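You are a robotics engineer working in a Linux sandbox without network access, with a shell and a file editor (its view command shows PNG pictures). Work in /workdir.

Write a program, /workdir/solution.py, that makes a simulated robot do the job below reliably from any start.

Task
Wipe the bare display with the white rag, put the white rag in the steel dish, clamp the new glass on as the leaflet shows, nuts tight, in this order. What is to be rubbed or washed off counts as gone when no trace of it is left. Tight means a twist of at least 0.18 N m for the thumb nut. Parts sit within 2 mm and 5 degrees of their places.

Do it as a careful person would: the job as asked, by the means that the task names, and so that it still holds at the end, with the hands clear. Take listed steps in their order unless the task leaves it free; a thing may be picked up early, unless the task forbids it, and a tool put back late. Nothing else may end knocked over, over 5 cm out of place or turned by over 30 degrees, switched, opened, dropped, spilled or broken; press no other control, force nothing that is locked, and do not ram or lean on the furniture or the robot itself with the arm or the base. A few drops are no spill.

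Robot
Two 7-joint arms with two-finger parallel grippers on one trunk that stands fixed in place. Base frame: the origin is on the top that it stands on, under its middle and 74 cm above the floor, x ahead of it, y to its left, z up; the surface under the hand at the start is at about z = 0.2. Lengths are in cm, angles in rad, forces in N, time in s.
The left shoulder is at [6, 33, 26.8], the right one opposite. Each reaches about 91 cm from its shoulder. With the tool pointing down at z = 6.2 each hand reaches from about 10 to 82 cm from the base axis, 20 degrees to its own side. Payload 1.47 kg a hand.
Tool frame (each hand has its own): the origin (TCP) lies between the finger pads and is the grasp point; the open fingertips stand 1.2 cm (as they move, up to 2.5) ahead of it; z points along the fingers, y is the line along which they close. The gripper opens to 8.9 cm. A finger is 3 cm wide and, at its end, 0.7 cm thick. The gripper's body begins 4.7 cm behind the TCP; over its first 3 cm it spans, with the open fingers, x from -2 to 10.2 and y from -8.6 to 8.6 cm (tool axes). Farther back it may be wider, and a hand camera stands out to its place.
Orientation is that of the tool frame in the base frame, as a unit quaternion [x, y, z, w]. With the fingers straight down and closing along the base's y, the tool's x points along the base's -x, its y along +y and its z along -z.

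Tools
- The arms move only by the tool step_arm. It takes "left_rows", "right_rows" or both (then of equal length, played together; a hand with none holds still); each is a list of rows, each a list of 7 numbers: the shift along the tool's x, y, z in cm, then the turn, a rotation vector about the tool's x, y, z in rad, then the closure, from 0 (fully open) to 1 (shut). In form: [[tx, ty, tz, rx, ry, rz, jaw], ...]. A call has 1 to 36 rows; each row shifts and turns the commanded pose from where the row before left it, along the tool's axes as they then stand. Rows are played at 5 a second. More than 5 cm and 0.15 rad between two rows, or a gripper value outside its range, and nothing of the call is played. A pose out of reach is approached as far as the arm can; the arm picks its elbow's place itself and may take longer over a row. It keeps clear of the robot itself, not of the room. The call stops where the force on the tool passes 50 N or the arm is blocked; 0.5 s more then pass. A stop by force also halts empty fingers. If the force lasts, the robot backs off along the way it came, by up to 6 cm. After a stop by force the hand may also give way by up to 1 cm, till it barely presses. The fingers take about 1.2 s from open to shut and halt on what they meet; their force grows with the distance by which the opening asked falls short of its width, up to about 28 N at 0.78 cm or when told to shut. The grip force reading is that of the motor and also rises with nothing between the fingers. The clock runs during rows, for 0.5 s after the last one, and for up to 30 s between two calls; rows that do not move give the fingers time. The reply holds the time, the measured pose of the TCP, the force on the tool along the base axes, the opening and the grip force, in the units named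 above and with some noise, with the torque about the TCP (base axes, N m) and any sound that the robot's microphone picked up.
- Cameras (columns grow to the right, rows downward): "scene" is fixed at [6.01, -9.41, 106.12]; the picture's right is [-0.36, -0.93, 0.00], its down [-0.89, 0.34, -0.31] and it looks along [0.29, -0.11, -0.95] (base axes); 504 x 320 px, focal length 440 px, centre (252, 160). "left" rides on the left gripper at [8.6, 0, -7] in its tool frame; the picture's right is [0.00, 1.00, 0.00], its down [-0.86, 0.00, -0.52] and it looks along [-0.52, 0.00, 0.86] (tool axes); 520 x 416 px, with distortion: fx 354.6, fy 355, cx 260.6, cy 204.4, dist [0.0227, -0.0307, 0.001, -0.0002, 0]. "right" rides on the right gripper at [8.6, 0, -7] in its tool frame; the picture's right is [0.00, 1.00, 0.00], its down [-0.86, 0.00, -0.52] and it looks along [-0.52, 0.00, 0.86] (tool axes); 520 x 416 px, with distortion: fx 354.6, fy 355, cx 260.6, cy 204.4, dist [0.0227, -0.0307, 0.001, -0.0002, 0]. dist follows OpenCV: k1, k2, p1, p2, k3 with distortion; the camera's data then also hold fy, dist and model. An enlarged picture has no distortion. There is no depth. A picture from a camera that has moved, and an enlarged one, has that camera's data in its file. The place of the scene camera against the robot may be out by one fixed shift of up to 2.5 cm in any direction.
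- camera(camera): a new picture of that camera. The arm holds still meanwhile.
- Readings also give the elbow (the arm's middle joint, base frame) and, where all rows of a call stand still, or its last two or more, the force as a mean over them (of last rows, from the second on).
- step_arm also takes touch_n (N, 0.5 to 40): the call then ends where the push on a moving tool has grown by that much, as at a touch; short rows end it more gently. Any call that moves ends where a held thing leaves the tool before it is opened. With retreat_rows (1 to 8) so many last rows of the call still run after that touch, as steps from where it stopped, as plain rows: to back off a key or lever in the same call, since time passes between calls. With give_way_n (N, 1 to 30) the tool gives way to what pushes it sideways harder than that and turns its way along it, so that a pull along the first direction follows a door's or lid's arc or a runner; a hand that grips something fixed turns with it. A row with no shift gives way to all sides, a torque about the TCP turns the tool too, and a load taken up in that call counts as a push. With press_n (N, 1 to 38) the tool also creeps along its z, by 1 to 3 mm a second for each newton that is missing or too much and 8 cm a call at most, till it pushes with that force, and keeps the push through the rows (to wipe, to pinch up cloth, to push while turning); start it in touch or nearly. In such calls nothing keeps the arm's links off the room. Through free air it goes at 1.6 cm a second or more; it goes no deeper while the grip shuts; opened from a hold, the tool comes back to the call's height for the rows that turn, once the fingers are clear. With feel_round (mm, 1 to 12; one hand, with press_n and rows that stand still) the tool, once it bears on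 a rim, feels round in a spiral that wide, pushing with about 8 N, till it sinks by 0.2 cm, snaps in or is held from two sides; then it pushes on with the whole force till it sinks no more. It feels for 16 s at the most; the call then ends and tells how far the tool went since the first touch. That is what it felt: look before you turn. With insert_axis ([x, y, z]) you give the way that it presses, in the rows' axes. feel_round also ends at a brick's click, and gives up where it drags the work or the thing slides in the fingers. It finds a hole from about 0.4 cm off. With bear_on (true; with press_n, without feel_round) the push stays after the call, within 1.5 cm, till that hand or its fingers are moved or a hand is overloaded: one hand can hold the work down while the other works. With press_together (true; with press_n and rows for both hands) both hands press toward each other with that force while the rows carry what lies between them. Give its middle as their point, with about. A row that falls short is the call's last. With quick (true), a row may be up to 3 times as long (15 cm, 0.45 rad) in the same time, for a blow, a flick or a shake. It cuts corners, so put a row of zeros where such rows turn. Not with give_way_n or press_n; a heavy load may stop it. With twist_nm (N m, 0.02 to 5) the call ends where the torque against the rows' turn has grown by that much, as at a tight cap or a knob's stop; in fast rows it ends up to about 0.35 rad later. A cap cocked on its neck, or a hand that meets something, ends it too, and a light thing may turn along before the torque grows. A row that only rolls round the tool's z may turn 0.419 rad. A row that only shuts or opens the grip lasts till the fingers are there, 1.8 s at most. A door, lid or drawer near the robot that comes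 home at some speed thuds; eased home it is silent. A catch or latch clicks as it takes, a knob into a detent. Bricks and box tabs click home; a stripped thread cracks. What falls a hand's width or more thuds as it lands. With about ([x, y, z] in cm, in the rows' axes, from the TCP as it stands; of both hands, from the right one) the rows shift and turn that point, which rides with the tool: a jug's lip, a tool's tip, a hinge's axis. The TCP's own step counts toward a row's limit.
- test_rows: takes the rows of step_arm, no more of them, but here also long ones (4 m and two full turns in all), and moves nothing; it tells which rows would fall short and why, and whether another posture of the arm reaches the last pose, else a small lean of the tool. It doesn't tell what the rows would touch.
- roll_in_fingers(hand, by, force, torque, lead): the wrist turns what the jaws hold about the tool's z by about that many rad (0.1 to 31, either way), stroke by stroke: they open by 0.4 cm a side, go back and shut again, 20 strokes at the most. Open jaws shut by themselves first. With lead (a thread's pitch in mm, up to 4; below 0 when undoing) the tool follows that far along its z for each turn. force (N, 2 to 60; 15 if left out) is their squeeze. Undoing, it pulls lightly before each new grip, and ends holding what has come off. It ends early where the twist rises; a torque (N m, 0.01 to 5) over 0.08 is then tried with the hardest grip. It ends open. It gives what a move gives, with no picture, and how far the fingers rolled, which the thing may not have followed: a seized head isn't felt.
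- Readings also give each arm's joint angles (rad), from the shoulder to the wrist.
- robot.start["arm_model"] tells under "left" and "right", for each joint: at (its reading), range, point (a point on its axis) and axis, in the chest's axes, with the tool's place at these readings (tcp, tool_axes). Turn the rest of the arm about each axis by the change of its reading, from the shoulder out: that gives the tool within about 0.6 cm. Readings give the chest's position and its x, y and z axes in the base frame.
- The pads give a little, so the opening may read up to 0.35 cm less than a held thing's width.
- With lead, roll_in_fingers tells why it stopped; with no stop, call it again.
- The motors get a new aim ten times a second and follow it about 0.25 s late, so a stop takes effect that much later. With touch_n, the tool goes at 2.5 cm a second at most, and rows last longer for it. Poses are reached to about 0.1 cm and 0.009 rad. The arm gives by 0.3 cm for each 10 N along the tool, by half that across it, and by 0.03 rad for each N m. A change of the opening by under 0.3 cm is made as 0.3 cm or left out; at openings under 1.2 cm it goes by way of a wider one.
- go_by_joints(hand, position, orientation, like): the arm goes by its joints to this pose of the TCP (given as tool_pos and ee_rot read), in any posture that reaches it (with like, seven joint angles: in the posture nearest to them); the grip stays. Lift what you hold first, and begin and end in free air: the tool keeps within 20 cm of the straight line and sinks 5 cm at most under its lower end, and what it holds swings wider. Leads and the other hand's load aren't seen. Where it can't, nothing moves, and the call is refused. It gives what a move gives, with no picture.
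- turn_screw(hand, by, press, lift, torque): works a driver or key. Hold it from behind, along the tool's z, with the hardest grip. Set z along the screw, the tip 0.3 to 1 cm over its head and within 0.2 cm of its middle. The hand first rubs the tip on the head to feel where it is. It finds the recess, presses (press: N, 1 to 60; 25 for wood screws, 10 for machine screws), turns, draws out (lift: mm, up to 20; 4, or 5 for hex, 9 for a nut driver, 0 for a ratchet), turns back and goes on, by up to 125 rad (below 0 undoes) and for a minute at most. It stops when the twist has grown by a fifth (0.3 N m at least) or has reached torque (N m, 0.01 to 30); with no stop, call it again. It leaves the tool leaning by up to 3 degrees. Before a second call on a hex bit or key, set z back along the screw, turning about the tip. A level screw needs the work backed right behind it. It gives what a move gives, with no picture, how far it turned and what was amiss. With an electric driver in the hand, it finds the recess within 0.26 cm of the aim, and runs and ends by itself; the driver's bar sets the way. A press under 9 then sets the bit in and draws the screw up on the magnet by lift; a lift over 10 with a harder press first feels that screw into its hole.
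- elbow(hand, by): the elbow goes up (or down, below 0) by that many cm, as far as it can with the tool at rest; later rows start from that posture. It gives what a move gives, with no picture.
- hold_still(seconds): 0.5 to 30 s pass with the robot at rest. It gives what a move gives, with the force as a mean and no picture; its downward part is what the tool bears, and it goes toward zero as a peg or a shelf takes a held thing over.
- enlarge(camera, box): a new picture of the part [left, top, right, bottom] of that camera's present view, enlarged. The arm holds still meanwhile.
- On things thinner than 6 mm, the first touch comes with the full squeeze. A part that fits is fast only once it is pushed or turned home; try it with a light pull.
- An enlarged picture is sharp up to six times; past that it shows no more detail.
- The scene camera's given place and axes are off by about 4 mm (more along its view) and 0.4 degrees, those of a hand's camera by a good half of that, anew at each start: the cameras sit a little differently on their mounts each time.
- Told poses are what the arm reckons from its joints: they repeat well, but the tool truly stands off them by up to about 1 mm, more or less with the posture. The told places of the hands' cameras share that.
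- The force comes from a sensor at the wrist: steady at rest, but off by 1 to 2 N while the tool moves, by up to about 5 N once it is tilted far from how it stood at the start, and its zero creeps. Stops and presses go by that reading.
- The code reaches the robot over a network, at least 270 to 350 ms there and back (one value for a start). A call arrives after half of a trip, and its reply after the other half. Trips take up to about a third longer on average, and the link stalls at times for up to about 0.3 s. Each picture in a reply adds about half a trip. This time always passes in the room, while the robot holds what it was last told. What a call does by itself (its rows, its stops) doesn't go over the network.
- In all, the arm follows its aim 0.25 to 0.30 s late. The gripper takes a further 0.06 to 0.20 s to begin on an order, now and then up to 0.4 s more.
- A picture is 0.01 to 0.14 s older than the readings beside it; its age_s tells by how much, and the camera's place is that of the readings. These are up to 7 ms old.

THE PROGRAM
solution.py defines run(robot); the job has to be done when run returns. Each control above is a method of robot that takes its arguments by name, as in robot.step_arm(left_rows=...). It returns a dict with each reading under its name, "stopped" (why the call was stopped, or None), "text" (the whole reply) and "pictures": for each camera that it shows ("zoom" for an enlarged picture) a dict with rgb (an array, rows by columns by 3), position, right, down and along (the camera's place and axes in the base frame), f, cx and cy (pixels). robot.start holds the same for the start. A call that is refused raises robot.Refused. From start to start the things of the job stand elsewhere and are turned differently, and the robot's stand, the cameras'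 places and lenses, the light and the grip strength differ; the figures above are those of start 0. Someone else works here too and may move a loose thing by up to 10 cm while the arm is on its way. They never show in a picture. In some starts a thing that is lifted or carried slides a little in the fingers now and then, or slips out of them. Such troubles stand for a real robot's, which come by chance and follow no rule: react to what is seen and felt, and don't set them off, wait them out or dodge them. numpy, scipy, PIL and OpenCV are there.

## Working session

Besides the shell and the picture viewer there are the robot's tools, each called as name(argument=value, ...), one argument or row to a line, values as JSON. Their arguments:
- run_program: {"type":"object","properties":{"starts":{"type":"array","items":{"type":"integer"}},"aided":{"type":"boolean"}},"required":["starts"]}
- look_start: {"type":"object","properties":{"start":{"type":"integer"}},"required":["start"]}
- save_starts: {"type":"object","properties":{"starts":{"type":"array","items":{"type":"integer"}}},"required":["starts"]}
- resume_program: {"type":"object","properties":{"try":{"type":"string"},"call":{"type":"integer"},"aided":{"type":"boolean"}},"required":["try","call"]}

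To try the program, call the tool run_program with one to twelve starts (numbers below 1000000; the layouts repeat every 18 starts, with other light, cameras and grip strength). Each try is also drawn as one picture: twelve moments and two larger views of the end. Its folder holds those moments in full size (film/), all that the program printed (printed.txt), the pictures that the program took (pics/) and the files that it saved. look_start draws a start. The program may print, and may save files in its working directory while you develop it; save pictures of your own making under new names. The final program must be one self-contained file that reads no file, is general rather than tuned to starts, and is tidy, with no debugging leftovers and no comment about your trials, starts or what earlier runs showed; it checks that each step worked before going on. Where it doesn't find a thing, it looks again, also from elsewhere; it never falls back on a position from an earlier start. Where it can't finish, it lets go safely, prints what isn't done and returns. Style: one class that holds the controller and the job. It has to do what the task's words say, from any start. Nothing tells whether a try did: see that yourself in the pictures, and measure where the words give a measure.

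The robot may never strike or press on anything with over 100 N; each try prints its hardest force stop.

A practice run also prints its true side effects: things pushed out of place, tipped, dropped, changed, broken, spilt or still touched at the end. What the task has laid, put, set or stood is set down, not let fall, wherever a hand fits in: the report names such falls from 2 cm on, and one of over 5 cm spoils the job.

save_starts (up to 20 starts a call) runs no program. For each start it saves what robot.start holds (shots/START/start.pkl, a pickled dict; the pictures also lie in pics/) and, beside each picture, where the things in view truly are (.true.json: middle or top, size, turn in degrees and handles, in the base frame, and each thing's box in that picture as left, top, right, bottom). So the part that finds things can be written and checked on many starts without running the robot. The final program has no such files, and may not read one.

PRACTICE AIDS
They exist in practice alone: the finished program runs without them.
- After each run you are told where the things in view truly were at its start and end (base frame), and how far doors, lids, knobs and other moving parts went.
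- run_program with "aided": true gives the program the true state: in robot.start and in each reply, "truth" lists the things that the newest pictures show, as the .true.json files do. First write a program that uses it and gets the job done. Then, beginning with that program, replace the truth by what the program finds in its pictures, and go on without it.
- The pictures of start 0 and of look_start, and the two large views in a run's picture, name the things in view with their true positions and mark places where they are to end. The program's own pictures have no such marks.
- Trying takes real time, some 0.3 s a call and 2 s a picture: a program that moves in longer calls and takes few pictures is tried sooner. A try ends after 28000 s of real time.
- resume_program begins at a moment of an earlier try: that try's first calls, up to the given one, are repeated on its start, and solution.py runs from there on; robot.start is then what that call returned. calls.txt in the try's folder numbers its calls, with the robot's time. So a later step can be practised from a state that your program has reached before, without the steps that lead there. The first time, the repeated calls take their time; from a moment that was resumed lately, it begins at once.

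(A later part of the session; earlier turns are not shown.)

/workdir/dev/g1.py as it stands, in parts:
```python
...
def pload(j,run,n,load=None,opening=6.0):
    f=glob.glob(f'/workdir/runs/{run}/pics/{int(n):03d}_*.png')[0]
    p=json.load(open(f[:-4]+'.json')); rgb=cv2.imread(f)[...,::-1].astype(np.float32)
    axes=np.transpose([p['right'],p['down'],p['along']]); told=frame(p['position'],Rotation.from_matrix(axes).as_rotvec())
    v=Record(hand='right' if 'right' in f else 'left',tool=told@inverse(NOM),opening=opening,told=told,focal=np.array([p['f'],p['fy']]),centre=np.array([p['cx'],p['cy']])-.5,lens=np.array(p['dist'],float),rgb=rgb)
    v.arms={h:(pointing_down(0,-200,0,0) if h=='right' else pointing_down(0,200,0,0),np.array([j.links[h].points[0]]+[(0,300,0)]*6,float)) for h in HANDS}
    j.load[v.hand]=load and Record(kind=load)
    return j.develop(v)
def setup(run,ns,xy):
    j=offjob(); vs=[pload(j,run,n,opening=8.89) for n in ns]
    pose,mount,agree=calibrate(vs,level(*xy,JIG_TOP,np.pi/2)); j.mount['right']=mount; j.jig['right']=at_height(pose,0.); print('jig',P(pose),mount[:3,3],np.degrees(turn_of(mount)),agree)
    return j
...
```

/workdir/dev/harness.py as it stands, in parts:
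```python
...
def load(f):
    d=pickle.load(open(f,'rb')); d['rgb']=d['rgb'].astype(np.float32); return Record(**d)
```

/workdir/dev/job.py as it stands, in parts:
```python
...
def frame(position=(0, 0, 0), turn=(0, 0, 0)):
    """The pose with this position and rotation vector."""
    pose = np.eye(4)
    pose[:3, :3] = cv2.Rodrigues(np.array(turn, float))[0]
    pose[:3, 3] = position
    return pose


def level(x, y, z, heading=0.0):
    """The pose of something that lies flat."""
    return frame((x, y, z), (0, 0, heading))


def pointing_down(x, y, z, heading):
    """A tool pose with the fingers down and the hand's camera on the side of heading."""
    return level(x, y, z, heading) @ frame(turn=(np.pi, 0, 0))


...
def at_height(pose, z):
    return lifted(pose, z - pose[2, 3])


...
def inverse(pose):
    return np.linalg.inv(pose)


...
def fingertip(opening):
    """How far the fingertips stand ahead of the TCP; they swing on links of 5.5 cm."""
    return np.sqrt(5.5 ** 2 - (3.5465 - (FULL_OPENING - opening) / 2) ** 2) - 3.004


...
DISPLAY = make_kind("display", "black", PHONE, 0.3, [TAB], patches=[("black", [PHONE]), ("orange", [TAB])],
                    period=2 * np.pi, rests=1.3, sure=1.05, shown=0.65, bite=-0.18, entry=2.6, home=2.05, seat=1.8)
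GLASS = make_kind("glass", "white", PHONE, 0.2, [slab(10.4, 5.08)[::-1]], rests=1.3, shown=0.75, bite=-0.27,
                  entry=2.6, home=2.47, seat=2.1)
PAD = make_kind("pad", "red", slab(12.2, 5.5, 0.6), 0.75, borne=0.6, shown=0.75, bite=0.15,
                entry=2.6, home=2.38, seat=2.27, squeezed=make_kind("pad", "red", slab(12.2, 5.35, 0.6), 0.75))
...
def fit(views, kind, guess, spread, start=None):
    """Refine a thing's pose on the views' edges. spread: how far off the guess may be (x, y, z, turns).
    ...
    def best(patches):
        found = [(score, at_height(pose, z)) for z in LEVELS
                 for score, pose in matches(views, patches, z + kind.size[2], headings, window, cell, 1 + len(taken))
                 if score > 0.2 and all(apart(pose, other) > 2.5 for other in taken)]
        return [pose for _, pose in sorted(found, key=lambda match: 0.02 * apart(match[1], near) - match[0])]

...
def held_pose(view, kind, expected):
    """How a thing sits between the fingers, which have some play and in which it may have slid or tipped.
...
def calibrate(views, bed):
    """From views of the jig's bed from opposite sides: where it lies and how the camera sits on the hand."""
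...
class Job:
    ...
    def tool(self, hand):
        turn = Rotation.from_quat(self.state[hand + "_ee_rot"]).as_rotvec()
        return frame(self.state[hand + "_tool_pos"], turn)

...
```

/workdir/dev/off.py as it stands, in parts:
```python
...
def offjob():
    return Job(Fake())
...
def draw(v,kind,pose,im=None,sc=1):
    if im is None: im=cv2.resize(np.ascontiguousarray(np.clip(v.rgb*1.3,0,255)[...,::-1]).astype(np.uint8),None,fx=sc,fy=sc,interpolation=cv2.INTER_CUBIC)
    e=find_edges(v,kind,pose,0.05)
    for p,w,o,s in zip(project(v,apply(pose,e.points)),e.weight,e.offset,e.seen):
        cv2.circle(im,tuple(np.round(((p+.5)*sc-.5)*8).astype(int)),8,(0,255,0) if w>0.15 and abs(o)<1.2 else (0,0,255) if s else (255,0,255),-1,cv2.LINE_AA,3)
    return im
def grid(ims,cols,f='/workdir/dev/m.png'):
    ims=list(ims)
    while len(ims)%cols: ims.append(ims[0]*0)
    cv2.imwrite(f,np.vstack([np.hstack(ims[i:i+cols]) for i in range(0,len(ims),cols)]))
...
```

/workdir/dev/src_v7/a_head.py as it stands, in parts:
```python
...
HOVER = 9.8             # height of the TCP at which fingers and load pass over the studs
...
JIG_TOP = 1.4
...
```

View /workdir/dev/m.png

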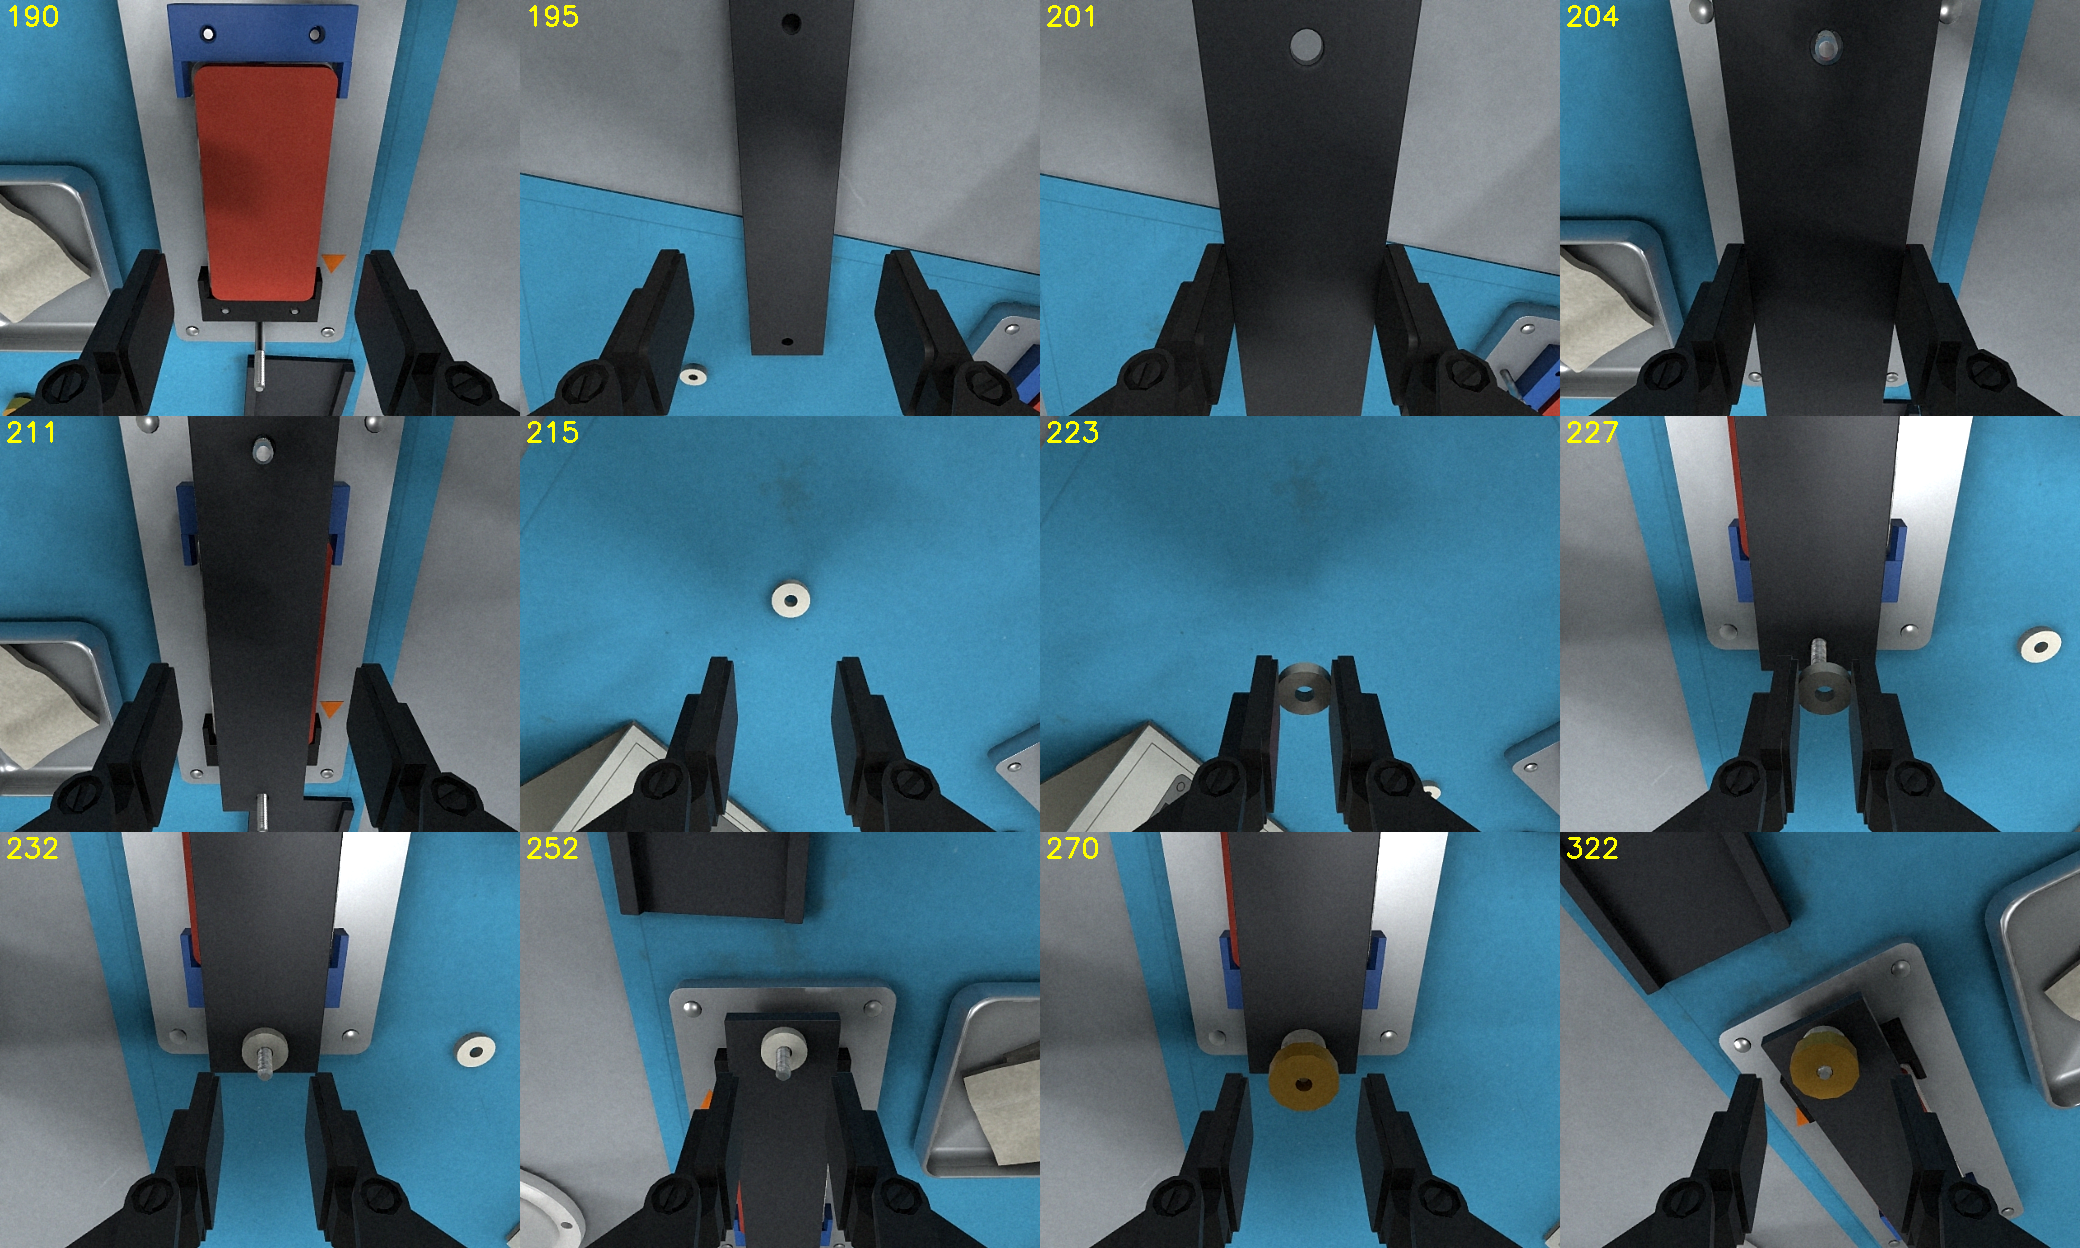

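```bash
cd /workdir; sed -n 110,212p src/b_sight.py; sed -n 343,400p src/b_sight.py; cat dev/off.py; cat dev/g6.py
```

```text
    return found


def visible_edges(view, faces, pose):
    """The points of a thing's edges that the camera sees, their pixels, and the way into the thing from there.

    Where a side shows, its far edge is the outline and its near edge a crease, which is fainter.
    """
    eye = apply(inverse(pose), view.camera[:3, 3])
    face, other = faces if eye[2] > (faces[0].z + faces[1].z) / 2 else faces[::-1]
    points, normals, wall = face.points.copy(), face.normals, face.z - other.z
    lean = ((eye - points) * normals).sum(1) / np.linalg.norm(eye - points, axis=1)
    side = lean * abs(wall) * pixels_per_cm(view, pose) * face.rim
    crease = side > 2.5
    points[(side > 0) & ~crease, 2] -= wall
    points, normals = np.r_[points, points[crease] - (0, 0, wall)], np.r_[normals, normals[crease]]
    pixels = project(view, apply(pose, points))
    along = project(view, apply(pose, points + np.cross((0, 0, np.copysign(0.01, wall)), normals))) - pixels
    return Record(points=points, pixels=pixels, crease=np.r_[crease | face.faint, np.zeros(crease.sum(), bool)],
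                  across=along[:, ::-1] * (1, -1) / np.linalg.norm(along, axis=1, keepdims=True))


def pixels_per_cm(view, pose):
    return view.focal[0] / max(apply(inverse(view.camera), pose[:3, 3])[2], 3.0)


def best_of(views, kind, pose, moves, blur):
    """Of the pose's variants, the one whose edges lie on the most edges of the pictures."""
    poses, merits = pose @ np.array(moves), 0
    for view in views:
        edges = visible_edges(view, kind.faces, pose)
        sigma = max(1.0, blur * pixels_per_cm(view, pose))
        smooth = cv2.GaussianBlur(view.rgb, (0, 0), sigma)
        scale = sigma * 2.5 / (smooth.mean(2, keepdims=True) + 15) * view.free[..., None]
        right, down = (cv2.Sobel(smooth, -1, dx, 1 - dx, scale=1 / 8) * scale for dx in (1, 0))
        pixels = project(view, edges.points @ poses[:, :3, :3].transpose(0, 2, 1) + poses[:, None, :3, 3])
        step = sample(right, pixels) * edges.across[:, :1] + sample(down, pixels) * edges.across[:, 1:]
        step = np.linalg.norm(step, axis=-1)
        merits += step / (step + 0.4) @ np.where(edges.crease, 0.5, 1.0)
    return poses[merits.argmax()]


def find_edges(view, kind, pose, reach):
    """Look across each model edge for the picture's edge, up to reach cm away."""
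    edges = visible_edges(view, kind.faces, pose)
    pixels, across = edges.pixels, edges.across
    reach = max(1.5, reach * pixels_per_cm(view, pose))
    offsets = np.arange(-np.ceil(reach) - 2, np.ceil(reach) + 2.1, 0.5)
    lines = pixels[:, None] + offsets[None, :, None] * across[:, None]
    aside = across[:, None, ::-1] * (1, -1)
    profile = sum(sample(view.smooth, lines + shift * aside) for shift in (-1.5, 0, 1.5)) / 3
    step = np.linalg.norm((profile[:, 4:] - profile[:, :-4]) @ kind.channels, axis=-1)
    step /= profile.mean((1, 2))[:, None] + 15
    offsets = offsets[2:-2]
    peak = (step[:, 1:-1] >= step[:, :-2]) & (step[:, 1:-1] > step[:, 2:])
    merit = peak * np.sqrt(step[:, 1:-1]) * np.exp(-(offsets[1:-1] / reach) ** 2)
    rows, at = np.arange(len(pixels)), merit.argmax(1) + 1
    before, top, after = (step[rows, at + shift] for shift in (-1, 0, 1))
    edges.offset = offsets[at] + 0.25 * (before - after) / np.minimum(before - 2 * top + after, -1e-6)
    edges.found = pixels + edges.offset[:, None] * across
    edges.seen = sample(view.free, lines).min(1) > 0.99
    edges.weight = edges.seen * (merit.max(1) > 0) * ramp(top, 0.04, 0.25) * np.where(edges.crease, 0.4, 1.0)
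    return edges


def misfit(view, pose, edges, camera=None):
    return ((project(view, apply(pose, edges.points), camera) - edges.found) * edges.across).sum(1)


def adjust(errors, weights, values, spread, slack):
    """Robust least squares for values that are expected within spread of zero."""
    for _ in range(3):
        error = errors(values)
        slopes = np.transpose([(errors(values + 1e-4 * unit) - error) / 1e-4 for unit in np.eye(len(values))])
        weight = weights / (1 + (error / slack) ** 2) ** 2 / slack ** 2 / 4
        values = values - np.linalg.solve(slopes.T * weight @ slopes + np.diag(spread ** -2.0),
                                          slopes.T @ (weight * error) + values / spread ** 2)
    return values


def fit(views, kind, guess, spread, start=None):
    """Refine a thing's pose on the views' edges. spread: how far off the guess may be (x, y, z, turns).

    Returns the pose, the share of its edges in view and the share of those that the pictures bear out.
    """
    def pose_of(values):
        return guess @ frame(values[:3], values[3:])

    offset = np.eye(4) if start is None else inverse(guess) @ start
    values, scale = np.r_[offset[:3, 3], turn_of(offset)], pixels_per_cm(views[0], guess)
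    for reach in (0.25, 0.15, 0.08, 0.05):
        edges = [find_edges(view, kind, pose_of(values), reach) for view in views]
        values = adjust(lambda v: np.concatenate([misfit(view, pose_of(v), e) for view, e in zip(views, edges)]),
                        np.concatenate([e.weight for e in edges]), values, np.array(spread),
                        max(0.7, 0.5 * reach * scale))
    edges = [find_edges(view, kind, pose_of(values), 0.05) for view in views]
    seen = np.concatenate([e.seen[~e.crease] for e in edges])
    borne = np.concatenate([((e.weight > 0.2) & (np.abs(e.offset) < max(1.0, 0.05 * scale)))[~e.crease]
                            for e in edges])
    return Record(kind=kind, pose=pose_of(values), seen=seen.mean(), support=borne.sum() / max(seen.sum(), 1))


def mat_in(views):


def held_pose(view, kind, expected):
    """How a thing sits between the fingers, which have some play and in which it may have slid or tipped.

    The further an account strays from what is expected, the better the picture has to bear it out.
    """
    about = frame((*apply(inverse(expected), view.tool[:3, 3])[:2], kind.size[2] / 2))
    rolls = (0,) if kind.period else (-0.24, 0, 0.24)
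    pitches = np.arange(-8, 9) * min(0.05, 0.3 / kind.size[0])
    tips = np.array([about @ frame(turn=(roll, pitch, 0)) @ inverse(about) for pitch in pitches for roll in rolls])
    shifts = itertools.product(np.arange(-1, 1.01, 0.1), np.arange(-0.3, 0.31, 0.15), (-0.4, -0.2, 0, 0.2))
    aside = best_of([view], kind, expected, [frame((0, y, 0)) for y in np.arange(-0.35, 0.36, 0.05)], 0.05)
    moved = best_of([view], kind, expected, np.concatenate([frame(shift) @ tips for shift in shifts]), 0.06)
    spread = (0.5, 0.25, 0.15, 0.02 if kind.period else 0.1, 0.1, 0.02)
    accounts = [(fit([view], kind, guess, spread, start), doubt)
                for guess, start, doubt in ((expected, aside, 0.0), (expected, moved, 0.03), (moved, None, 0.2))]
    return max(accounts, key=lambda account: account[0].support - account[1])[0]


def seating(view, kind, goal):
    """How a part lies at its place on the jig. One that belongs between the guides may have an end up on them."""
    accounts, rise = [(fit([view], kind, goal, (0.3, 0.3, 0.2, 0.03, 0.03, 0.03)), 0.0)], kind.entry - kind.seat
    shifts = list(itertools.product(np.arange(0, 1.21, 0.1), np.arange(-0.4, 0.41, 0.1), np.arange(-2, 3) * 0.02))
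    for end in (1, -1) if kind.name in (DISPLAY.name, GLASS.name, PAD.name) else ():
        raised = frame((0, 0, rise / 2), (0, -end * rise / kind.size[0], 0))
        guess = best_of([view], kind, goal, [level(end * x, y, 0, turn) @ raised for x, y, turn in shifts], 0.05)
        accounts.append((fit([view], kind, guess, (0.2, 0.2, 0.05, 0.02, 0.01, 0.03)), 0.02))
    return max(accounts, key=lambda account: account[0].support + account[1])[0]


def calibrate(views, bed):
    """From views of the jig's bed from opposite sides: where it lies and how the camera sits on the hand."""
    def unpack(values):
        return bed @ level(values[0], values[1], 0, values[2]), frame(values[3:6], values[6:])

    def errors(values):
        pose, mount = unpack(values)
        return np.concatenate([misfit(view, pose, e, mounted(view, mount)) for view, e in zip(views, edges)])

    values, spread = np.zeros(9), np.array([1.0, 1.0, 0.1, 0.3, 0.3, 0.3, 0.006, 0.006, 0.006])
    edges = [find_edges(view, BED, sightings([view], BED, bed, 2.0, any_turn=False)[0].pose, 0.05) for view in views]
    for slack in (20.0, 6.0, 2.0, 0.7):
        values = adjust(errors, np.concatenate([e.weight for e in edges]), values, spread, slack)
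        for view in views:
            view.camera = mounted(view, unpack(values)[1])
        edges = [find_edges(view, BED, unpack(values)[0], min(0.4, slack / 10)) for view in views]
    agree = np.abs(errors(values))[np.concatenate([e.seen for e in edges])] < 1.5
    return *unpack(values), agree.mean()
from harness import *
import glob,os
START=pickle.load(open('/workdir/shots/0/start.pkl','rb'))
class Fake:
    start=START
    class Refused(Exception): pass
KINDS={k.name:k for k in (BED,RAG,DISH,GUIDE,DISPLAY,GLASS,PAD,PLATE,WASHER,NUT)}
def offjob():
    return Job(Fake())
def dload(j,f):
    v=load(f)
    if not hasattr(v,'arms'):
        v.arms={h:(pointing_down(0,-200,0,0) if h=='right' else pointing_down(0,200,0,0),np.array([j.links[h].points[0]]+[(0,300,0)]*6,float)) for h in HANDS}
    if hasattr(v,'mount'): j.mount[v.hand]=v.mount; j.leaflet=v.leaflet; j.cast[v.hand]=v.cast
    j.load[v.hand]=Record(kind=KINDS.get(v.load[0],PAD),in_hand=v.load[1]) if v.load else None
    v.file=f
    return j.develop(v)
def truths(v,kind,now=False):
    if kind is BED:
        r=[t for t in v.truth if t['name']=='white rag'][0]['centre']; return [level(round(r[0]-10.9),round(r[1]+6.4),1.4,np.pi/2)]
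    return [level(*t['centre'][:2],np.mean(t.get('foot_top_z',[.2,2.1]))-kind.size[2]/2,np.radians(t.get('yaw',0))+(np.pi if kind is GUIDE else 0)) for t in (v.now if now else v.truth) if t['name']==NAMES[kind.name]]
def draw(v,kind,pose,im=None,sc=1):
    if im is None: im=cv2.resize(np.ascontiguousarray(np.clip(v.rgb*1.3,0,255)[...,::-1]).astype(np.uint8),None,fx=sc,fy=sc,interpolation=cv2.INTER_CUBIC)
    e=find_edges(v,kind,pose,0.05)
    for p,w,o,s in zip(project(v,apply(pose,e.points)),e.weight,e.offset,e.seen):
        cv2.circle(im,tuple(np.round(((p+.5)*sc-.5)*8).astype(int)),8,(0,255,0) if w>0.15 and abs(o)<1.2 else (0,0,255) if s else (255,0,255),-1,cv2.LINE_AA,3)
    return im
def grid(ims,cols,f='/workdir/dev/m.png'):
    ims=list(ims)
    while len(ims)%cols: ims.append(ims[0]*0)
    cv2.imwrite(f,np.vstack([np.hstack(ims[i:i+cols]) for i in range(0,len(ims),cols)]))
RUNS=sorted(glob.glob('/workdir/runs/01[78]_*'))
from g1 import *
run='044_start605'; j=setup(run,(21,23,26,28),(28,-20)); jig=j.jig['right']; ims=[]
for m,kind,al in ((163,GUIDE,-GUIDE_ALONG),(182,DISPLAY,0),(200,GLASS,0),(219,PAD,0),(244,PLATE,0),(182,GUIDE,-GUIDE_ALONG),(200,GUIDE,-GUIDE_ALONG),(219,GUIDE,-GUIDE_ALONG)):
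    v=pload(j,run,m,None,6.7); goal=jig@level(al,0,kind.seat,np.pi*(kind is DISPLAY)); s=seating(v,kind,goal); print(m,kind.name,P(v.tool),P(inverse(goal)@s.pose),'%.2f'%s.support)
v=pload(j,run,204,opening=6.9); s=sightings([v],PAD,level(45.2,-41.7,.2,np.radians(129)),1.0,any_turn=False)[0]; print('rest',P(s.pose),s.support,P(v.tool))
ih=inverse(pointing_down(0,0,PAD.bite+fingertip(5.5),0))
for n in (210,213):
    v=pload(j,run,n,PAD,5.35); h=held_pose(v,PAD.squeezed,v.tool@ih); print(n,P(v.tool),P(h.pose),P(inverse(v.tool@ih)@h.pose),h.support); ims.append(draw(v,PAD.squeezed,h.pose,sc=2)); ih=inverse(v.tool)@h.pose
grid(ims,2)
```

```bash
cd /workdir/runs; grep -h -A14 "== place_on_jig pad" 04[0-3]_*/log.txt 03[5-9]_*/log.txt 2>/dev/null | grep -E "sits" | cut -c1-150 | head -120
```

```text
[ 196.9|  266]   sits 28 True (0.06 -0.02 -0.02 -0.2° t0.2) 1.00/1.00 TRUE [28.0, -24.9] [2.3, 3.0] y-90.0 t0
[ 287.6|  380]   sits 37 True (0.03 -0.04 -0.03 0.1° t0.2) 0.98/1.00 TRUE [28.0, -15.0] [2.2, 3.0] y-90.0 t0
[ 215.7|  289]   sits 28 True (-0.02 0.01 -0.03 0.1° t0.3) 0.93/1.00 TRUE [23.0, -20.0] [2.2, 3.0] y90.0 t0
[ 210.6|  283]   sits 28 True (-0.01 -0.04 -0.03 -0.1° t0.1) 0.98/1.00 TRUE [23.0, -15.1] [2.2, 3.0] y-90.0 t0
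[ 230.7|  313]   sits 28 True (-0.04 0.05 -0.01 -0.1° t0.9) 0.96/1.00 TRUE [27.9, -20.2] [2.2, 3.0] y90.0 t0
[ 257.6|  343]   sits 30 True (-0.02 -0.04 -0.02 0.1° t0.1) 0.95/1.00 TRUE [28.0, -15.0] [2.2, 3.0] y-90.0 t0
[ 199.4|  270]   sits 27 True (-0.01 -0.04 0.00 0.1° t0.3) 0.98/1.00 TRUE [28.0, -25.0] [2.3, 3.0] y-90.0 t0
[ 212.9|  289]   sits 27 True (-0.03 0.01 -0.00 0.0° t0.5) 0.90/1.00 TRUE [28.0, -25.1] [2.3, 3.0] y90.0 t0
[ 223.1|  308]   sits 28 True (0.05 -0.05 -0.03 0.1° t0.2) 0.98/1.00 TRUE [28.0, -20.0] [2.2, 3.0] y-90.0 t0
[ 345.2|  457]   sits 38 True (-0.00 -0.02 -0.04 -0.2° t0.1) 0.95/1.00 TRUE [28.0, -20.1] [2.3, 3.0] y-90.0 t0
[ 217.1|  305]   sits 28 True (-0.03 -0.10 -0.01 0.1° t0.3) 0.95/1.00 TRUE [28.1, -20.0] [2.3, 3.0] y-90.0 t0
[ 211.5|  287]   sits 27 True (-0.03 -0.05 -0.00 0.2° t0.1) 0.97/1.00 TRUE [28.0, -25.0] [2.2, 3.0] y90.0 t0
[ 499.3| 1620]   sits 56 True (-0.08 -0.04 -0.03 -0.1° t0.1) 1.00/1.00 TRUE [28.0, -15.1] [2.3, 3.0] y-90.0 t0
[ 519.1| 1707]   sits 53 True (-0.03 -0.12 -0.06 0.1° t0.3) 0.96/1.00 TRUE [23.1, -20.0] [2.3, 3.0] y90.0 t0
[ 807.7| 3029]   sits 86 True (0.01 -0.01 -0.04 0.3° t0.3) 0.98/1.00 TRUE [23.0, -15.0] [2.3, 3.0] y-90.0 t0
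[ 447.0| 1275]   sits 50 True (0.07 0.01 0.00 0.1° t0.1) 0.99/1.00 TRUE [28.0, -20.0] [2.2, 3.0] y90.0 t0
[ 547.6| 1674]   sits 59 True (0.01 -0.07 0.01 -0.1° t0.0) 0.98/1.00 TRUE [28.0, -15.0] [2.3, 3.0] y-90.0 t0
[ 581.1| 1797]   sits 58 True (0.08 -0.09 -0.07 -0.2° t0.7) 0.91/1.00 TRUE [28.1, -25.1] [2.3, 3.0] y-90.0 t0
[ 942.6| 3106]   sits 94 True (-0.04 -0.04 -0.06 0.2° t0.8) 0.97/1.00 TRUE [28.0, -24.9] [2.3, 3.0] y90.0 t0
[ 512.4|  999]   sits 52 True (-0.05 0.02 0.01 -0.3° t0.1) 0.95/1.00 TRUE [28.0, -20.1] [2.3, 3.0] y-90.0 t0
[ 498.3| 1588]   sits 55 True (-0.06 -0.04 0.02 -0.2° t0.1) 0.99/1.00 TRUE [28.1, -20.1] [2.3, 3.0] y-90.0 t0
[ 956.1| 3591]   sits 100 True (-0.00 -0.03 -0.01 0.1° t0.2) 0.99/1.00 TRUE [28.0, -20.0] [2.3, 3.0] y-90.0 t0
[ 471.4| 1439]   sits 51 True (-0.01 -0.04 -0.03 -0.4° t0.1) 0.96/1.00 TRUE [28.0, -25.0] [2.2, 3.0] y90.0 t0
[ 488.9| 1677]   sits 51 True (0.01 -0.03 -0.02 0.1° t0.3) 1.00/1.00 TRUE [28.0, -20.0] [2.3, 3.0] y-90.0 t0
[ 643.4|  799]   sits 64 True (0.04 -0.08 -0.33 -0.0° t0.8) 0.72/1.00 TRUE [28.1, -20.0] [1.8, 2.5] y90.0 t0
[ 496.2|  659]   sits 48 True (0.05 0.01 -0.04 -0.0° t0.2) 0.98/1.00 TRUE [28.0, -15.0] [2.2, 3.0] y-90.0 t0
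[ 359.6|  477]   sits 40 True (-0.03 -0.00 -0.01 -0.2° t0.1) 0.95/1.00 TRUE [28.0, -25.0] [2.3, 3.0] y-90.0 t0
[ 289.2|  377]   sits 35 True (-0.05 -0.04 -0.05 -0.1° t0.1) 0.95/1.00 TRUE [28.1, -25.1] [2.3, 3.0] y90.0 t0
[ 450.0|  615]   sits 40 True (0.03 0.03 0.17 -0.6° t2.1) 0.76/1.00 TRUE [28.0, -20.7] [2.2, 3.5] y-90.0 t3
[ 271.5|  347]   sits 34 True (0.04 0.00 -0.02 -0.1° t0.3) 0.99/1.00 TRUE [28.0, -20.0] [2.2, 3.0] y-90.0 t0
[ 274.5|  356]   sits 34 True (-0.07 -0.10 -0.06 -0.1° t0.6) 0.93/1.00 TRUE [28.1, -20.0] [2.3, 3.0] y-90.0 t0
[ 604.0|  761]   sits 55 True (-0.10 -0.04 -0.17 0.1° t0.8) 0.96/1.00 TRUE [23.0, -25.0] [2.1, 2.8] y-90.0 t0
[ 468.9|  581]   sits 51 True (0.01 -0.07 -0.00 0.0° t0.3) 0.99/1.00 TRUE [28.1, -15.0] [2.2, 3.0] y-90.0 t0
```

```bash
cd /workdir/dev; nproc; sed -n 1,80p ../src/a_head.py; cat > g8.py <<'E'
from g1 import *
from multiprocessing import Pool
def one(run):
    out=[run]
    fs=sorted(glob.glob(f'/workdir/runs/{run}/pics/*_right.png'))[1:]
    ns=[int(os.path.basename(f)[:3]) for f in fs]
    j=offjob(); tools={}
    for n,f in zip(ns,fs):
        p=json.load(open(f[:-4]+'.json')); axes=np.transpose([p['right'],p['down'],p['along']]); tools[n]=frame(p['position'],Rotation.from_matrix(axes).as_rotvec())@inverse(NOM)
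    k=[i for i,n in enumerate(ns) if abs(tools[n][2,3]-HOVER)<0.3][0]
    cal=[n for n in ns[k:k+4] if abs(tools[n][2,3]-HOVER)<0.3 or abs(tools[n][2,3]-17)<0.3]
    xy=tools[cal[0]][:2,3]
    vs=[pload(j,run,n,opening=8.89) for n in cal]
    pose,mount,agree=calibrate(vs,level(*xy,JIG_TOP,np.pi/2)); j.mount['right']=mount; jig=at_height(pose,0.)
    out.append('  jig %s %.2f %s'%(P(pose),agree,cal))
    for n in ns[k+4:]:
        t=tools[n]
        if abs(t[2,3]-HOVER)>0.3 or abs((inverse(jig)@t)[1,3])>1 or abs((inverse(jig)@t)[0,3])>3.3: continue
        v=pload(j,run,n,None,6.7); best=[]
        for kind,turn in ((DISPLAY,np.pi),(DISPLAY,0),(GLASS,0),(PAD,0)):
            goal=jig@level(0,0,kind.seat,turn); s=fit([v],kind,goal,(0.3,0.3,0.2,0.03,0.03,0.03))
            if s.support>0.8: best.append('%s %s %.2f'%(kind.name,P(inverse(jig@level(0,0,kind.seat))@s.pose),s.support))
        if best: out.append('  %d tool %s %s'%(n,P(inverse(jig)@t@frame(turn=(np.pi,0,0))),' | '.join(best)))
    return '\n'.join(out)
if __name__=='__main__':
    runs=sorted(os.path.basename(r) for a in sys.argv[1:] for r in glob.glob('/workdir/runs/%s*'%a))
    with Pool(4) as p:
        for r in p.imap(one,runs): print(r,flush=True)
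E
time OMP_NUM_THREADS=1 python3 g8.py 044 045 > g8.txt; grep -E "start|jig|pad" g8.txt | sed -E 's/(display|glass) \([^)]*\) [0-9.]+ \| //g'
```

```text
2
"""Wipe a phone display, put the rag away and clamp a new cover glass onto the display.

Lengths are in cm and angles in rad. Poses are 4 x 4 matrices in the base frame. A part's own
frame lies in the middle of its underside, x along its length. The jig's frame lies in the
middle of its red bed, x toward the fixed black guide.
"""
import itertools
import re
from types import SimpleNamespace as Record

import cv2
import numpy as np
from scipy.ndimage import distance_transform_edt
from scipy.spatial.transform import Rotation

HANDS = ("left", "right")

# The robot. An arm is "upright" (wrist nearer to the shoulder than the tool, long reach) or
# "folded" (wrist beyond the tool), which lets it work close to its own column.
ARMS = (("right", "folded"), ("left", "upright"), ("right", "upright"))
FULL_OPENING = 8.89
COLUMN_RADIUS = 7.5
# How much thicker a finger is at a height over its tip, and points on the hand's body in the tool's frame.
FINGER_BACK = ((0, 0), (0.2, 0.7), (0.4, 1.4), (0.65, 2.1), (0.9, 3), (2, 4.5), (3.4, 7))
HAND_BODY = ([(x, y, -4.7) for x in (4, 6, 8, 10.2) for y in (-2, 0, 2)] + [(-2, y, -4.7) for y in range(-8, 9, 2)]
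             + [(-4, y, z) for y in (-3, 0, 3) for z in range(-20, -7, 2)])
RIGHTING = Record(start=0.15, swing=1.37)   # a toppled thing is taken with this slant and turned by this much at most
HOVER = 9.8             # height of the TCP at which fingers and load pass over the studs
WALL_FROM_JIG = 62.0    # free room to the right of the jig
STOCK = Record(from_jig=26.0, height=10.0)  # the back of the bench, which the wrist stays over or in front of
NEAREST_BOUNDS = (49.0, -76.0)              # x of the stock and y of the wall until the jig has been seen
PARKING = {ARMS[0]: (14.0, -57.0, 11.0), ARMS[1]: (28.0, 48.0, 22.0), ARMS[2]: (28.0, -56.0, 30.0)}

# The bench.
MAT = 0.2                           # height of the blue mat over the table
MAT_TINT = np.array([-0.70, 0.19])  # its log(red / green) and log(blue / green) in white light
BENCH = (0.0, -86.0, 66.0, 44.0)    # the part of the table that is searched: x, y to x, y
LOOKOUTS = ((34.0, 0.0, 32.0), (34.0, 23.0, 32.0), (35.0, -46.0, 32.0), (35.0, -22.0, 32.0))
MORE_LOOKOUTS = ((30.0, -62.0, 26.0), (44.0, -58.0, 28.0), (22.0, -8.0, 24.0), (42.0, 8.0, 28.0))
LEVELS = np.arange(MAT, 5.1, 0.8)   # heights at which a thing is sought once it has fallen or been moved
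LEAFLET = Record(width=42.0, height=26.7, slope=np.radians(63))

# The jig.
JIG_TOP = 1.4
JIG_MARK = np.array([(x, y, 0.0) for x in (4.2, 4.6, 5.0) for y in (3.8, 4.1, 4.4)])  # its orange triangle
GUIDE_ALONG = 6.515
STUD = Record(along=9.6, tip=5.7, pitch_mm=1.0)
TIGHT_NUT = Record(seat=4.2, torque=0.27, enough=0.23)    # enough: where the fingers slip before the full torque
044_start600
  jig (22.95 -25.01 1.40 90.1° t0.0) 1.00 [21, 23, 26, 28]
  152 tool (0.03 0.04 9.86 179.7° t0.5) pad (-0.06 0.02 -0.29 -0.3° t1.6) 0.82
  198 tool (0.05 0.04 9.85 -0.2° t0.6) pad (-0.01 0.00 -0.02 -0.0° t0.1) 0.98
044_start601
  jig (28.01 -15.06 1.40 90.0° t0.0) 1.00 [21, 23, 26, 28]
  148 tool (-0.07 -0.00 9.81 0.0° t0.0) pad (0.02 -0.01 -0.37 -0.2° t1.1) 0.83
  171 tool (-0.15 0.02 9.78 -179.5° t0.9) pad (-0.06 0.02 -0.23 0.3° t0.5) 0.89
  189 tool (-0.03 -0.03 9.87 -179.9° t0.2) pad (-0.02 -0.03 -0.00 0.1° t0.2) 0.97
044_start602
  jig (28.03 -19.87 1.40 90.0° t0.0) 1.00 [21, 23, 26, 28]
  170 tool (0.10 0.02 9.85 0.0° t0.2) pad (0.06 0.01 -0.21 -0.0° t0.4) 0.89
  191 tool (-0.06 -0.05 9.84 179.9° t0.5) pad (-0.01 -0.09 -0.04 -0.1° t0.4) 0.94
044_start603
  jig (27.91 -25.05 1.40 90.2° t0.0) 1.00 [21, 23, 26, 28]
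  185 tool (0.04 0.10 9.50 -0.4° t0.8) pad (-0.01 0.01 -0.34 -0.1° t1.3) 0.85
  204 tool (-0.09 0.05 9.87 -0.2° t0.3) pad (0.01 0.03 -0.26 0.0° t0.3) 0.89
  224 tool (-0.01 -0.03 9.88 -0.2° t0.2) pad (-0.09 -0.04 -0.03 0.0° t0.6) 0.97
044_start604
  jig (27.94 -20.10 1.40 90.0° t0.0) 1.00 [21, 23, 26, 28]
  194 tool (-0.16 -0.04 9.82 -179.6° t0.1) pad (-0.05 -0.02 -0.26 0.4° t0.5) 0.89
  212 tool (-0.14 -0.06 9.84 -179.8° t0.2) pad (-0.02 -0.05 -0.03 0.3° t0.0) 0.99
044_start605
  jig (27.97 -19.88 1.40 90.0° t0.0) 1.00 [21, 23, 26, 28]
  200 tool (-0.06 0.04 9.83 179.5° t0.3) pad (-0.02 -0.02 -0.25 -0.1° t0.3) 0.88
  219 tool (0.05 0.01 9.85 -179.9° t0.4) pad (-0.01 -0.05 -0.03 -0.1° t0.4) 0.93
044_start606
  jig (28.00 -14.87 1.40 90.1° t0.0) 1.00 [21, 23, 26, 28]
  189 tool (0.14 0.04 9.81 0.2° t0.2) pad (0.01 -0.01 -0.03 0.3° t0.2) 0.88
044_start607
  jig (22.93 -19.93 1.40 90.3° t0.0) 1.00 [21, 23, 26, 28]
  227 tool (1.30 0.02 9.81 0.5° t0.2) pad (0.01 -0.01 -0.06 0.1° t0.5) 0.98
044_start608
  jig (23.09 -15.01 1.40 90.1° t0.0) 1.00 [21, 23, 26, 28]
  165 tool (-0.01 -0.00 9.81 -0.0° t0.5) pad (0.01 0.01 -0.40 0.0° t1.0) 0.81
  187 tool (-0.08 -0.07 9.84 -179.9° t0.7) pad (-0.10 -0.07 -0.17 0.2° t0.8) 0.90
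  205 tool (0.01 -0.04 9.87 -179.9° t0.2) pad (0.05 -0.03 -0.00 0.4° t0.3) 0.98
044_start609
  jig (28.00 -20.04 1.40 90.0° t0.0) 1.00 [21, 23, 26, 28]
  168 tool (0.04 -0.12 9.84 179.9° t0.2) pad (-0.02 0.01 -0.28 0.2° t0.3) 0.89
  189 tool (-0.04 -0.07 9.79 180.0° t0.1) pad (0.08 -0.10 -0.06 0.1° t0.3) 0.96
044_start610
  jig (27.92 -15.18 1.40 90.0° t0.0) 1.00 [40, 43, 46, 48]
  165 tool (-0.27 -0.05 9.80 180.0° t2.7) pad (-0.05 -0.03 -0.35 0.2° t1.2) 0.83
  208 tool (-0.05 0.09 9.78 -0.1° t0.2) pad (-0.01 0.06 -0.03 -0.2° t0.2) 0.99
044_start611
  jig (28.06 -24.92 1.40 90.2° t0.0) 1.00 [21, 23, 26, 28]
  165 tool (-0.01 -0.12 9.84 179.8° t0.3) pad (-0.03 0.01 -0.23 0.1° t0.4) 0.89
  184 tool (0.01 -0.06 9.82 179.8° t0.2) pad (-0.03 -0.04 -0.01 -0.0° t0.2) 0.99
045_start612
  jig (28.11 -25.08 1.40 89.8° t0.0) 1.00 [21, 23, 26, 28]
  149 tool (-0.15 -0.07 9.80 -179.6° t0.9) pad (-0.03 -0.01 -0.33 0.4° t1.1) 0.88
  168 tool (-0.07 0.02 9.83 179.9° t0.4) pad (-0.03 0.03 -0.27 0.0° t0.5) 0.90
  190 tool (-0.02 0.19 9.79 -179.8° t0.4) pad (0.05 0.17 -0.07 -0.1° t0.9) 0.87
045_start613
  jig (28.05 -20.12 1.40 89.9° t0.0) 1.00 [21, 23, 26, 28]
  155 tool (-0.11 -0.05 9.86 -178.9° t2.0) pad (-0.03 -0.04 -0.34 0.2° t0.9) 0.81
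  177 tool (-0.23 0.05 9.50 179.6° t0.2) pad (-0.06 -0.01 -0.24 0.0° t0.1) 0.89
  197 tool (-0.09 -0.06 9.85 179.9° t0.2) pad (0.02 -0.11 -0.04 -0.0° t0.1) 0.94
045_start614
  jig (27.85 -19.90 1.40 90.1° t0.0) 1.00 [21, 23, 26, 28]
  150 tool (0.08 0.13 9.59 -0.1° t0.5) pad (0.02 0.01 -0.35 -0.2° t1.3) 0.83
  169 tool (-0.11 0.02 9.86 -179.8° t0.1) pad (-0.10 0.04 -0.17 0.0° t0.3) 0.89
  330 tool (-0.00 0.00 9.86 179.9° t0.2) pad (0.02 0.01 -0.02 -0.0° t0.5) 0.96
045_start615
  jig (28.10 -20.01 1.40 90.0° t0.0) 1.00 [21, 23, 26, 28]
  170 tool (0.03 -0.05 9.85 -179.9° t0.2) pad (-0.10 -0.01 -0.20 0.1° t0.5) 0.89
  190 tool (-0.23 -0.03 9.81 0.5° t0.4) pad (0.00 -0.03 0.03 0.2° t1.2) 0.95
045_start616
  jig (27.99 -24.95 1.40 90.1° t0.0) 1.00 [21, 23, 26, 28]
  176 tool (-0.01 -0.07 9.80 179.9° t0.0) pad (-0.09 -0.05 -0.22 0.2° t0.5) 0.89
  197 tool (-0.02 0.07 9.86 0.1° t0.2) pad (-0.07 -0.02 0.00 0.2° t0.2) 1.00
045_start617
  jig (27.85 -19.98 1.40 90.0° t0.0) 1.00 [21, 23, 26, 28]
  172 tool (0.07 -0.04 9.81 180.0° t0.1) pad (-0.07 -0.01 -0.30 0.1° t1.2) 0.84
  190 tool (0.07 -0.06 9.83 179.8° t0.2) pad (-0.05 0.01 -0.24 0.1° t0.4) 0.89
  208 tool (-0.00 -0.03 9.87 179.9° t0.2) pad (0.05 -0.06 -0.04 -0.2° t0.1) 0.98
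045_start636
  jig (23.06 -24.90 1.40 89.9° t0.0) 1.00 [21, 23, 26, 28]
  196 tool (0.17 0.10 9.79 -0.1° t0.2) pad (-0.07 0.02 -0.05 -0.1° t0.6) 0.94
045_start637
  jig (27.85 -15.04 1.40 89.9° t0.0) 1.00 [22, 24, 27, 29]
  149 tool (0.07 0.05 9.82 -0.4° t0.0) pad (0.02 0.03 -0.34 -0.3° t1.4) 0.83
  170 tool (-0.10 -0.03 9.83 179.8° t0.2) pad (-0.04 -0.00 -0.22 -0.1° t0.4) 0.89
  189 tool (-0.07 -0.07 9.82 -179.9° t0.2) pad (0.02 -0.04 -0.02 0.1° t0.1) 0.98
045_start638
  jig (28.06 -19.92 1.40 90.1° t0.0) 1.00 [21, 23, 26, 28]
  147 tool (0.04 -0.01 9.80 -0.2° t0.4) pad (0.02 -0.02 -0.35 -0.0° t1.0) 0.83
  165 tool (-0.08 -0.03 9.84 -0.2° t0.2) pad (0.05 -0.01 -0.25 0.1° t0.1) 0.89
  186 tool (-0.03 -0.02 9.83 179.9° t0.5) pad (0.03 0.01 -0.01 0.3° t0.1) 1.00
045_start639
  jig (27.98 -24.91 1.40 89.9° t0.0) 1.00 [21, 23, 26, 28]
  241 tool (-0.09 -0.07 9.80 -179.8° t0.4) pad (-0.11 -0.05 -0.19 0.1° t0.5) 0.89
  266 tool (0.06 -0.01 9.83 -179.9° t0.2) pad (0.08 0.01 -0.06 0.4° t0.4) 0.93
  281 tool (0.05 -0.00 9.90 179.6° t0.2) pad (0.00 -0.02 -0.01 -0.2° t0.4) 0.94
045_start640
  jig (28.03 -19.93 1.40 89.7° t0.0) 1.00 [21, 23, 26, 28]
  169 tool (-0.01 -0.00 9.81 -179.7° t0.1) pad (-0.03 0.02 -0.23 0.5° t0.3) 0.89
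  204 tool (0.03 -0.05 9.82 179.9° t0.4) pad (-0.01 -0.02 -0.03 -0.1° t0.1) 0.99
045_start641
  jig (27.88 -20.05 1.40 90.0° t0.0) 1.00 [21, 23, 26, 28]
  150 tool (0.04 -0.04 9.82 -180.0° t0.1) pad (-0.09 -0.01 -0.32 0.1° t1.4) 0.84
  169 tool (0.13 -0.07 9.80 179.9° t0.2) pad (-0.07 -0.02 -0.24 -0.1° t0.5) 0.89
  190 tool (0.13 0.02 9.88 -0.4° t0.3) pad (-0.02 -0.03 0.02 -0.2° t0.1) 0.98
real	0m12.812s
user	0m21.602s
sys	0m1.069s
```

```bash
cd /workdir/dev; cat > g9.py <<'E'
from g1 import *
run='045_start612'; j=setup(run,(21,23,26,28),(28,-25)); jig=j.jig['right']; ims=[]
ih=inverse(pointing_down(0,0,PAD.bite+fingertip(5.5),0))
for n in (179,183):
    v=pload(j,run,n,PAD,5.35); h=held_pose(v,PAD.squeezed,v.tool@ih); print(n,P(v.tool),P(h.pose),P(inverse(v.tool@ih)@h.pose),'in hand',(inverse(v.tool)@h.pose)[:3,3],h.support); ims.append(draw(v,PAD.squeezed,h.pose,sc=2)); ih=inverse(v.tool)@h.pose
grid(ims,2)
E
python3 g9.py; sed -n 150,160p ../runs/045_start612/calls.txt
```

```text
jig (28.11 -25.08 1.40 89.8° t0.0) [ 0.09 -0.15 -0.22] [0.05 0.17 0.07] 1.0
179 (39.72 -45.91 9.80 -140.0° t0.4) (39.68 -45.94 7.47 -140.0° t0.3) (0.07 -0.00 -0.01 -0.0° t0.6) in hand [0.07 0.   2.33] 0.9893617021276596
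183 (28.07 -25.11 5.50 -90.2° t0.2) (28.08 -25.18 3.17 -90.2° t0.2) (0.01 -0.00 0.01 0.0° t0.2) in hand [0.08 0.   2.32] 1.0
150 326.2 s go_by_joints
151 328.9 s step_arm
152 329.2 s camera
153 330.6 s step_arm
154 332.6 s step_arm
155 342.5 s step_arm
156 344.0 s step_arm
157 345.4 s step_arm
158 345.8 s camera
159 347.3 s step_arm
160 349.1 s go_by_joints
```

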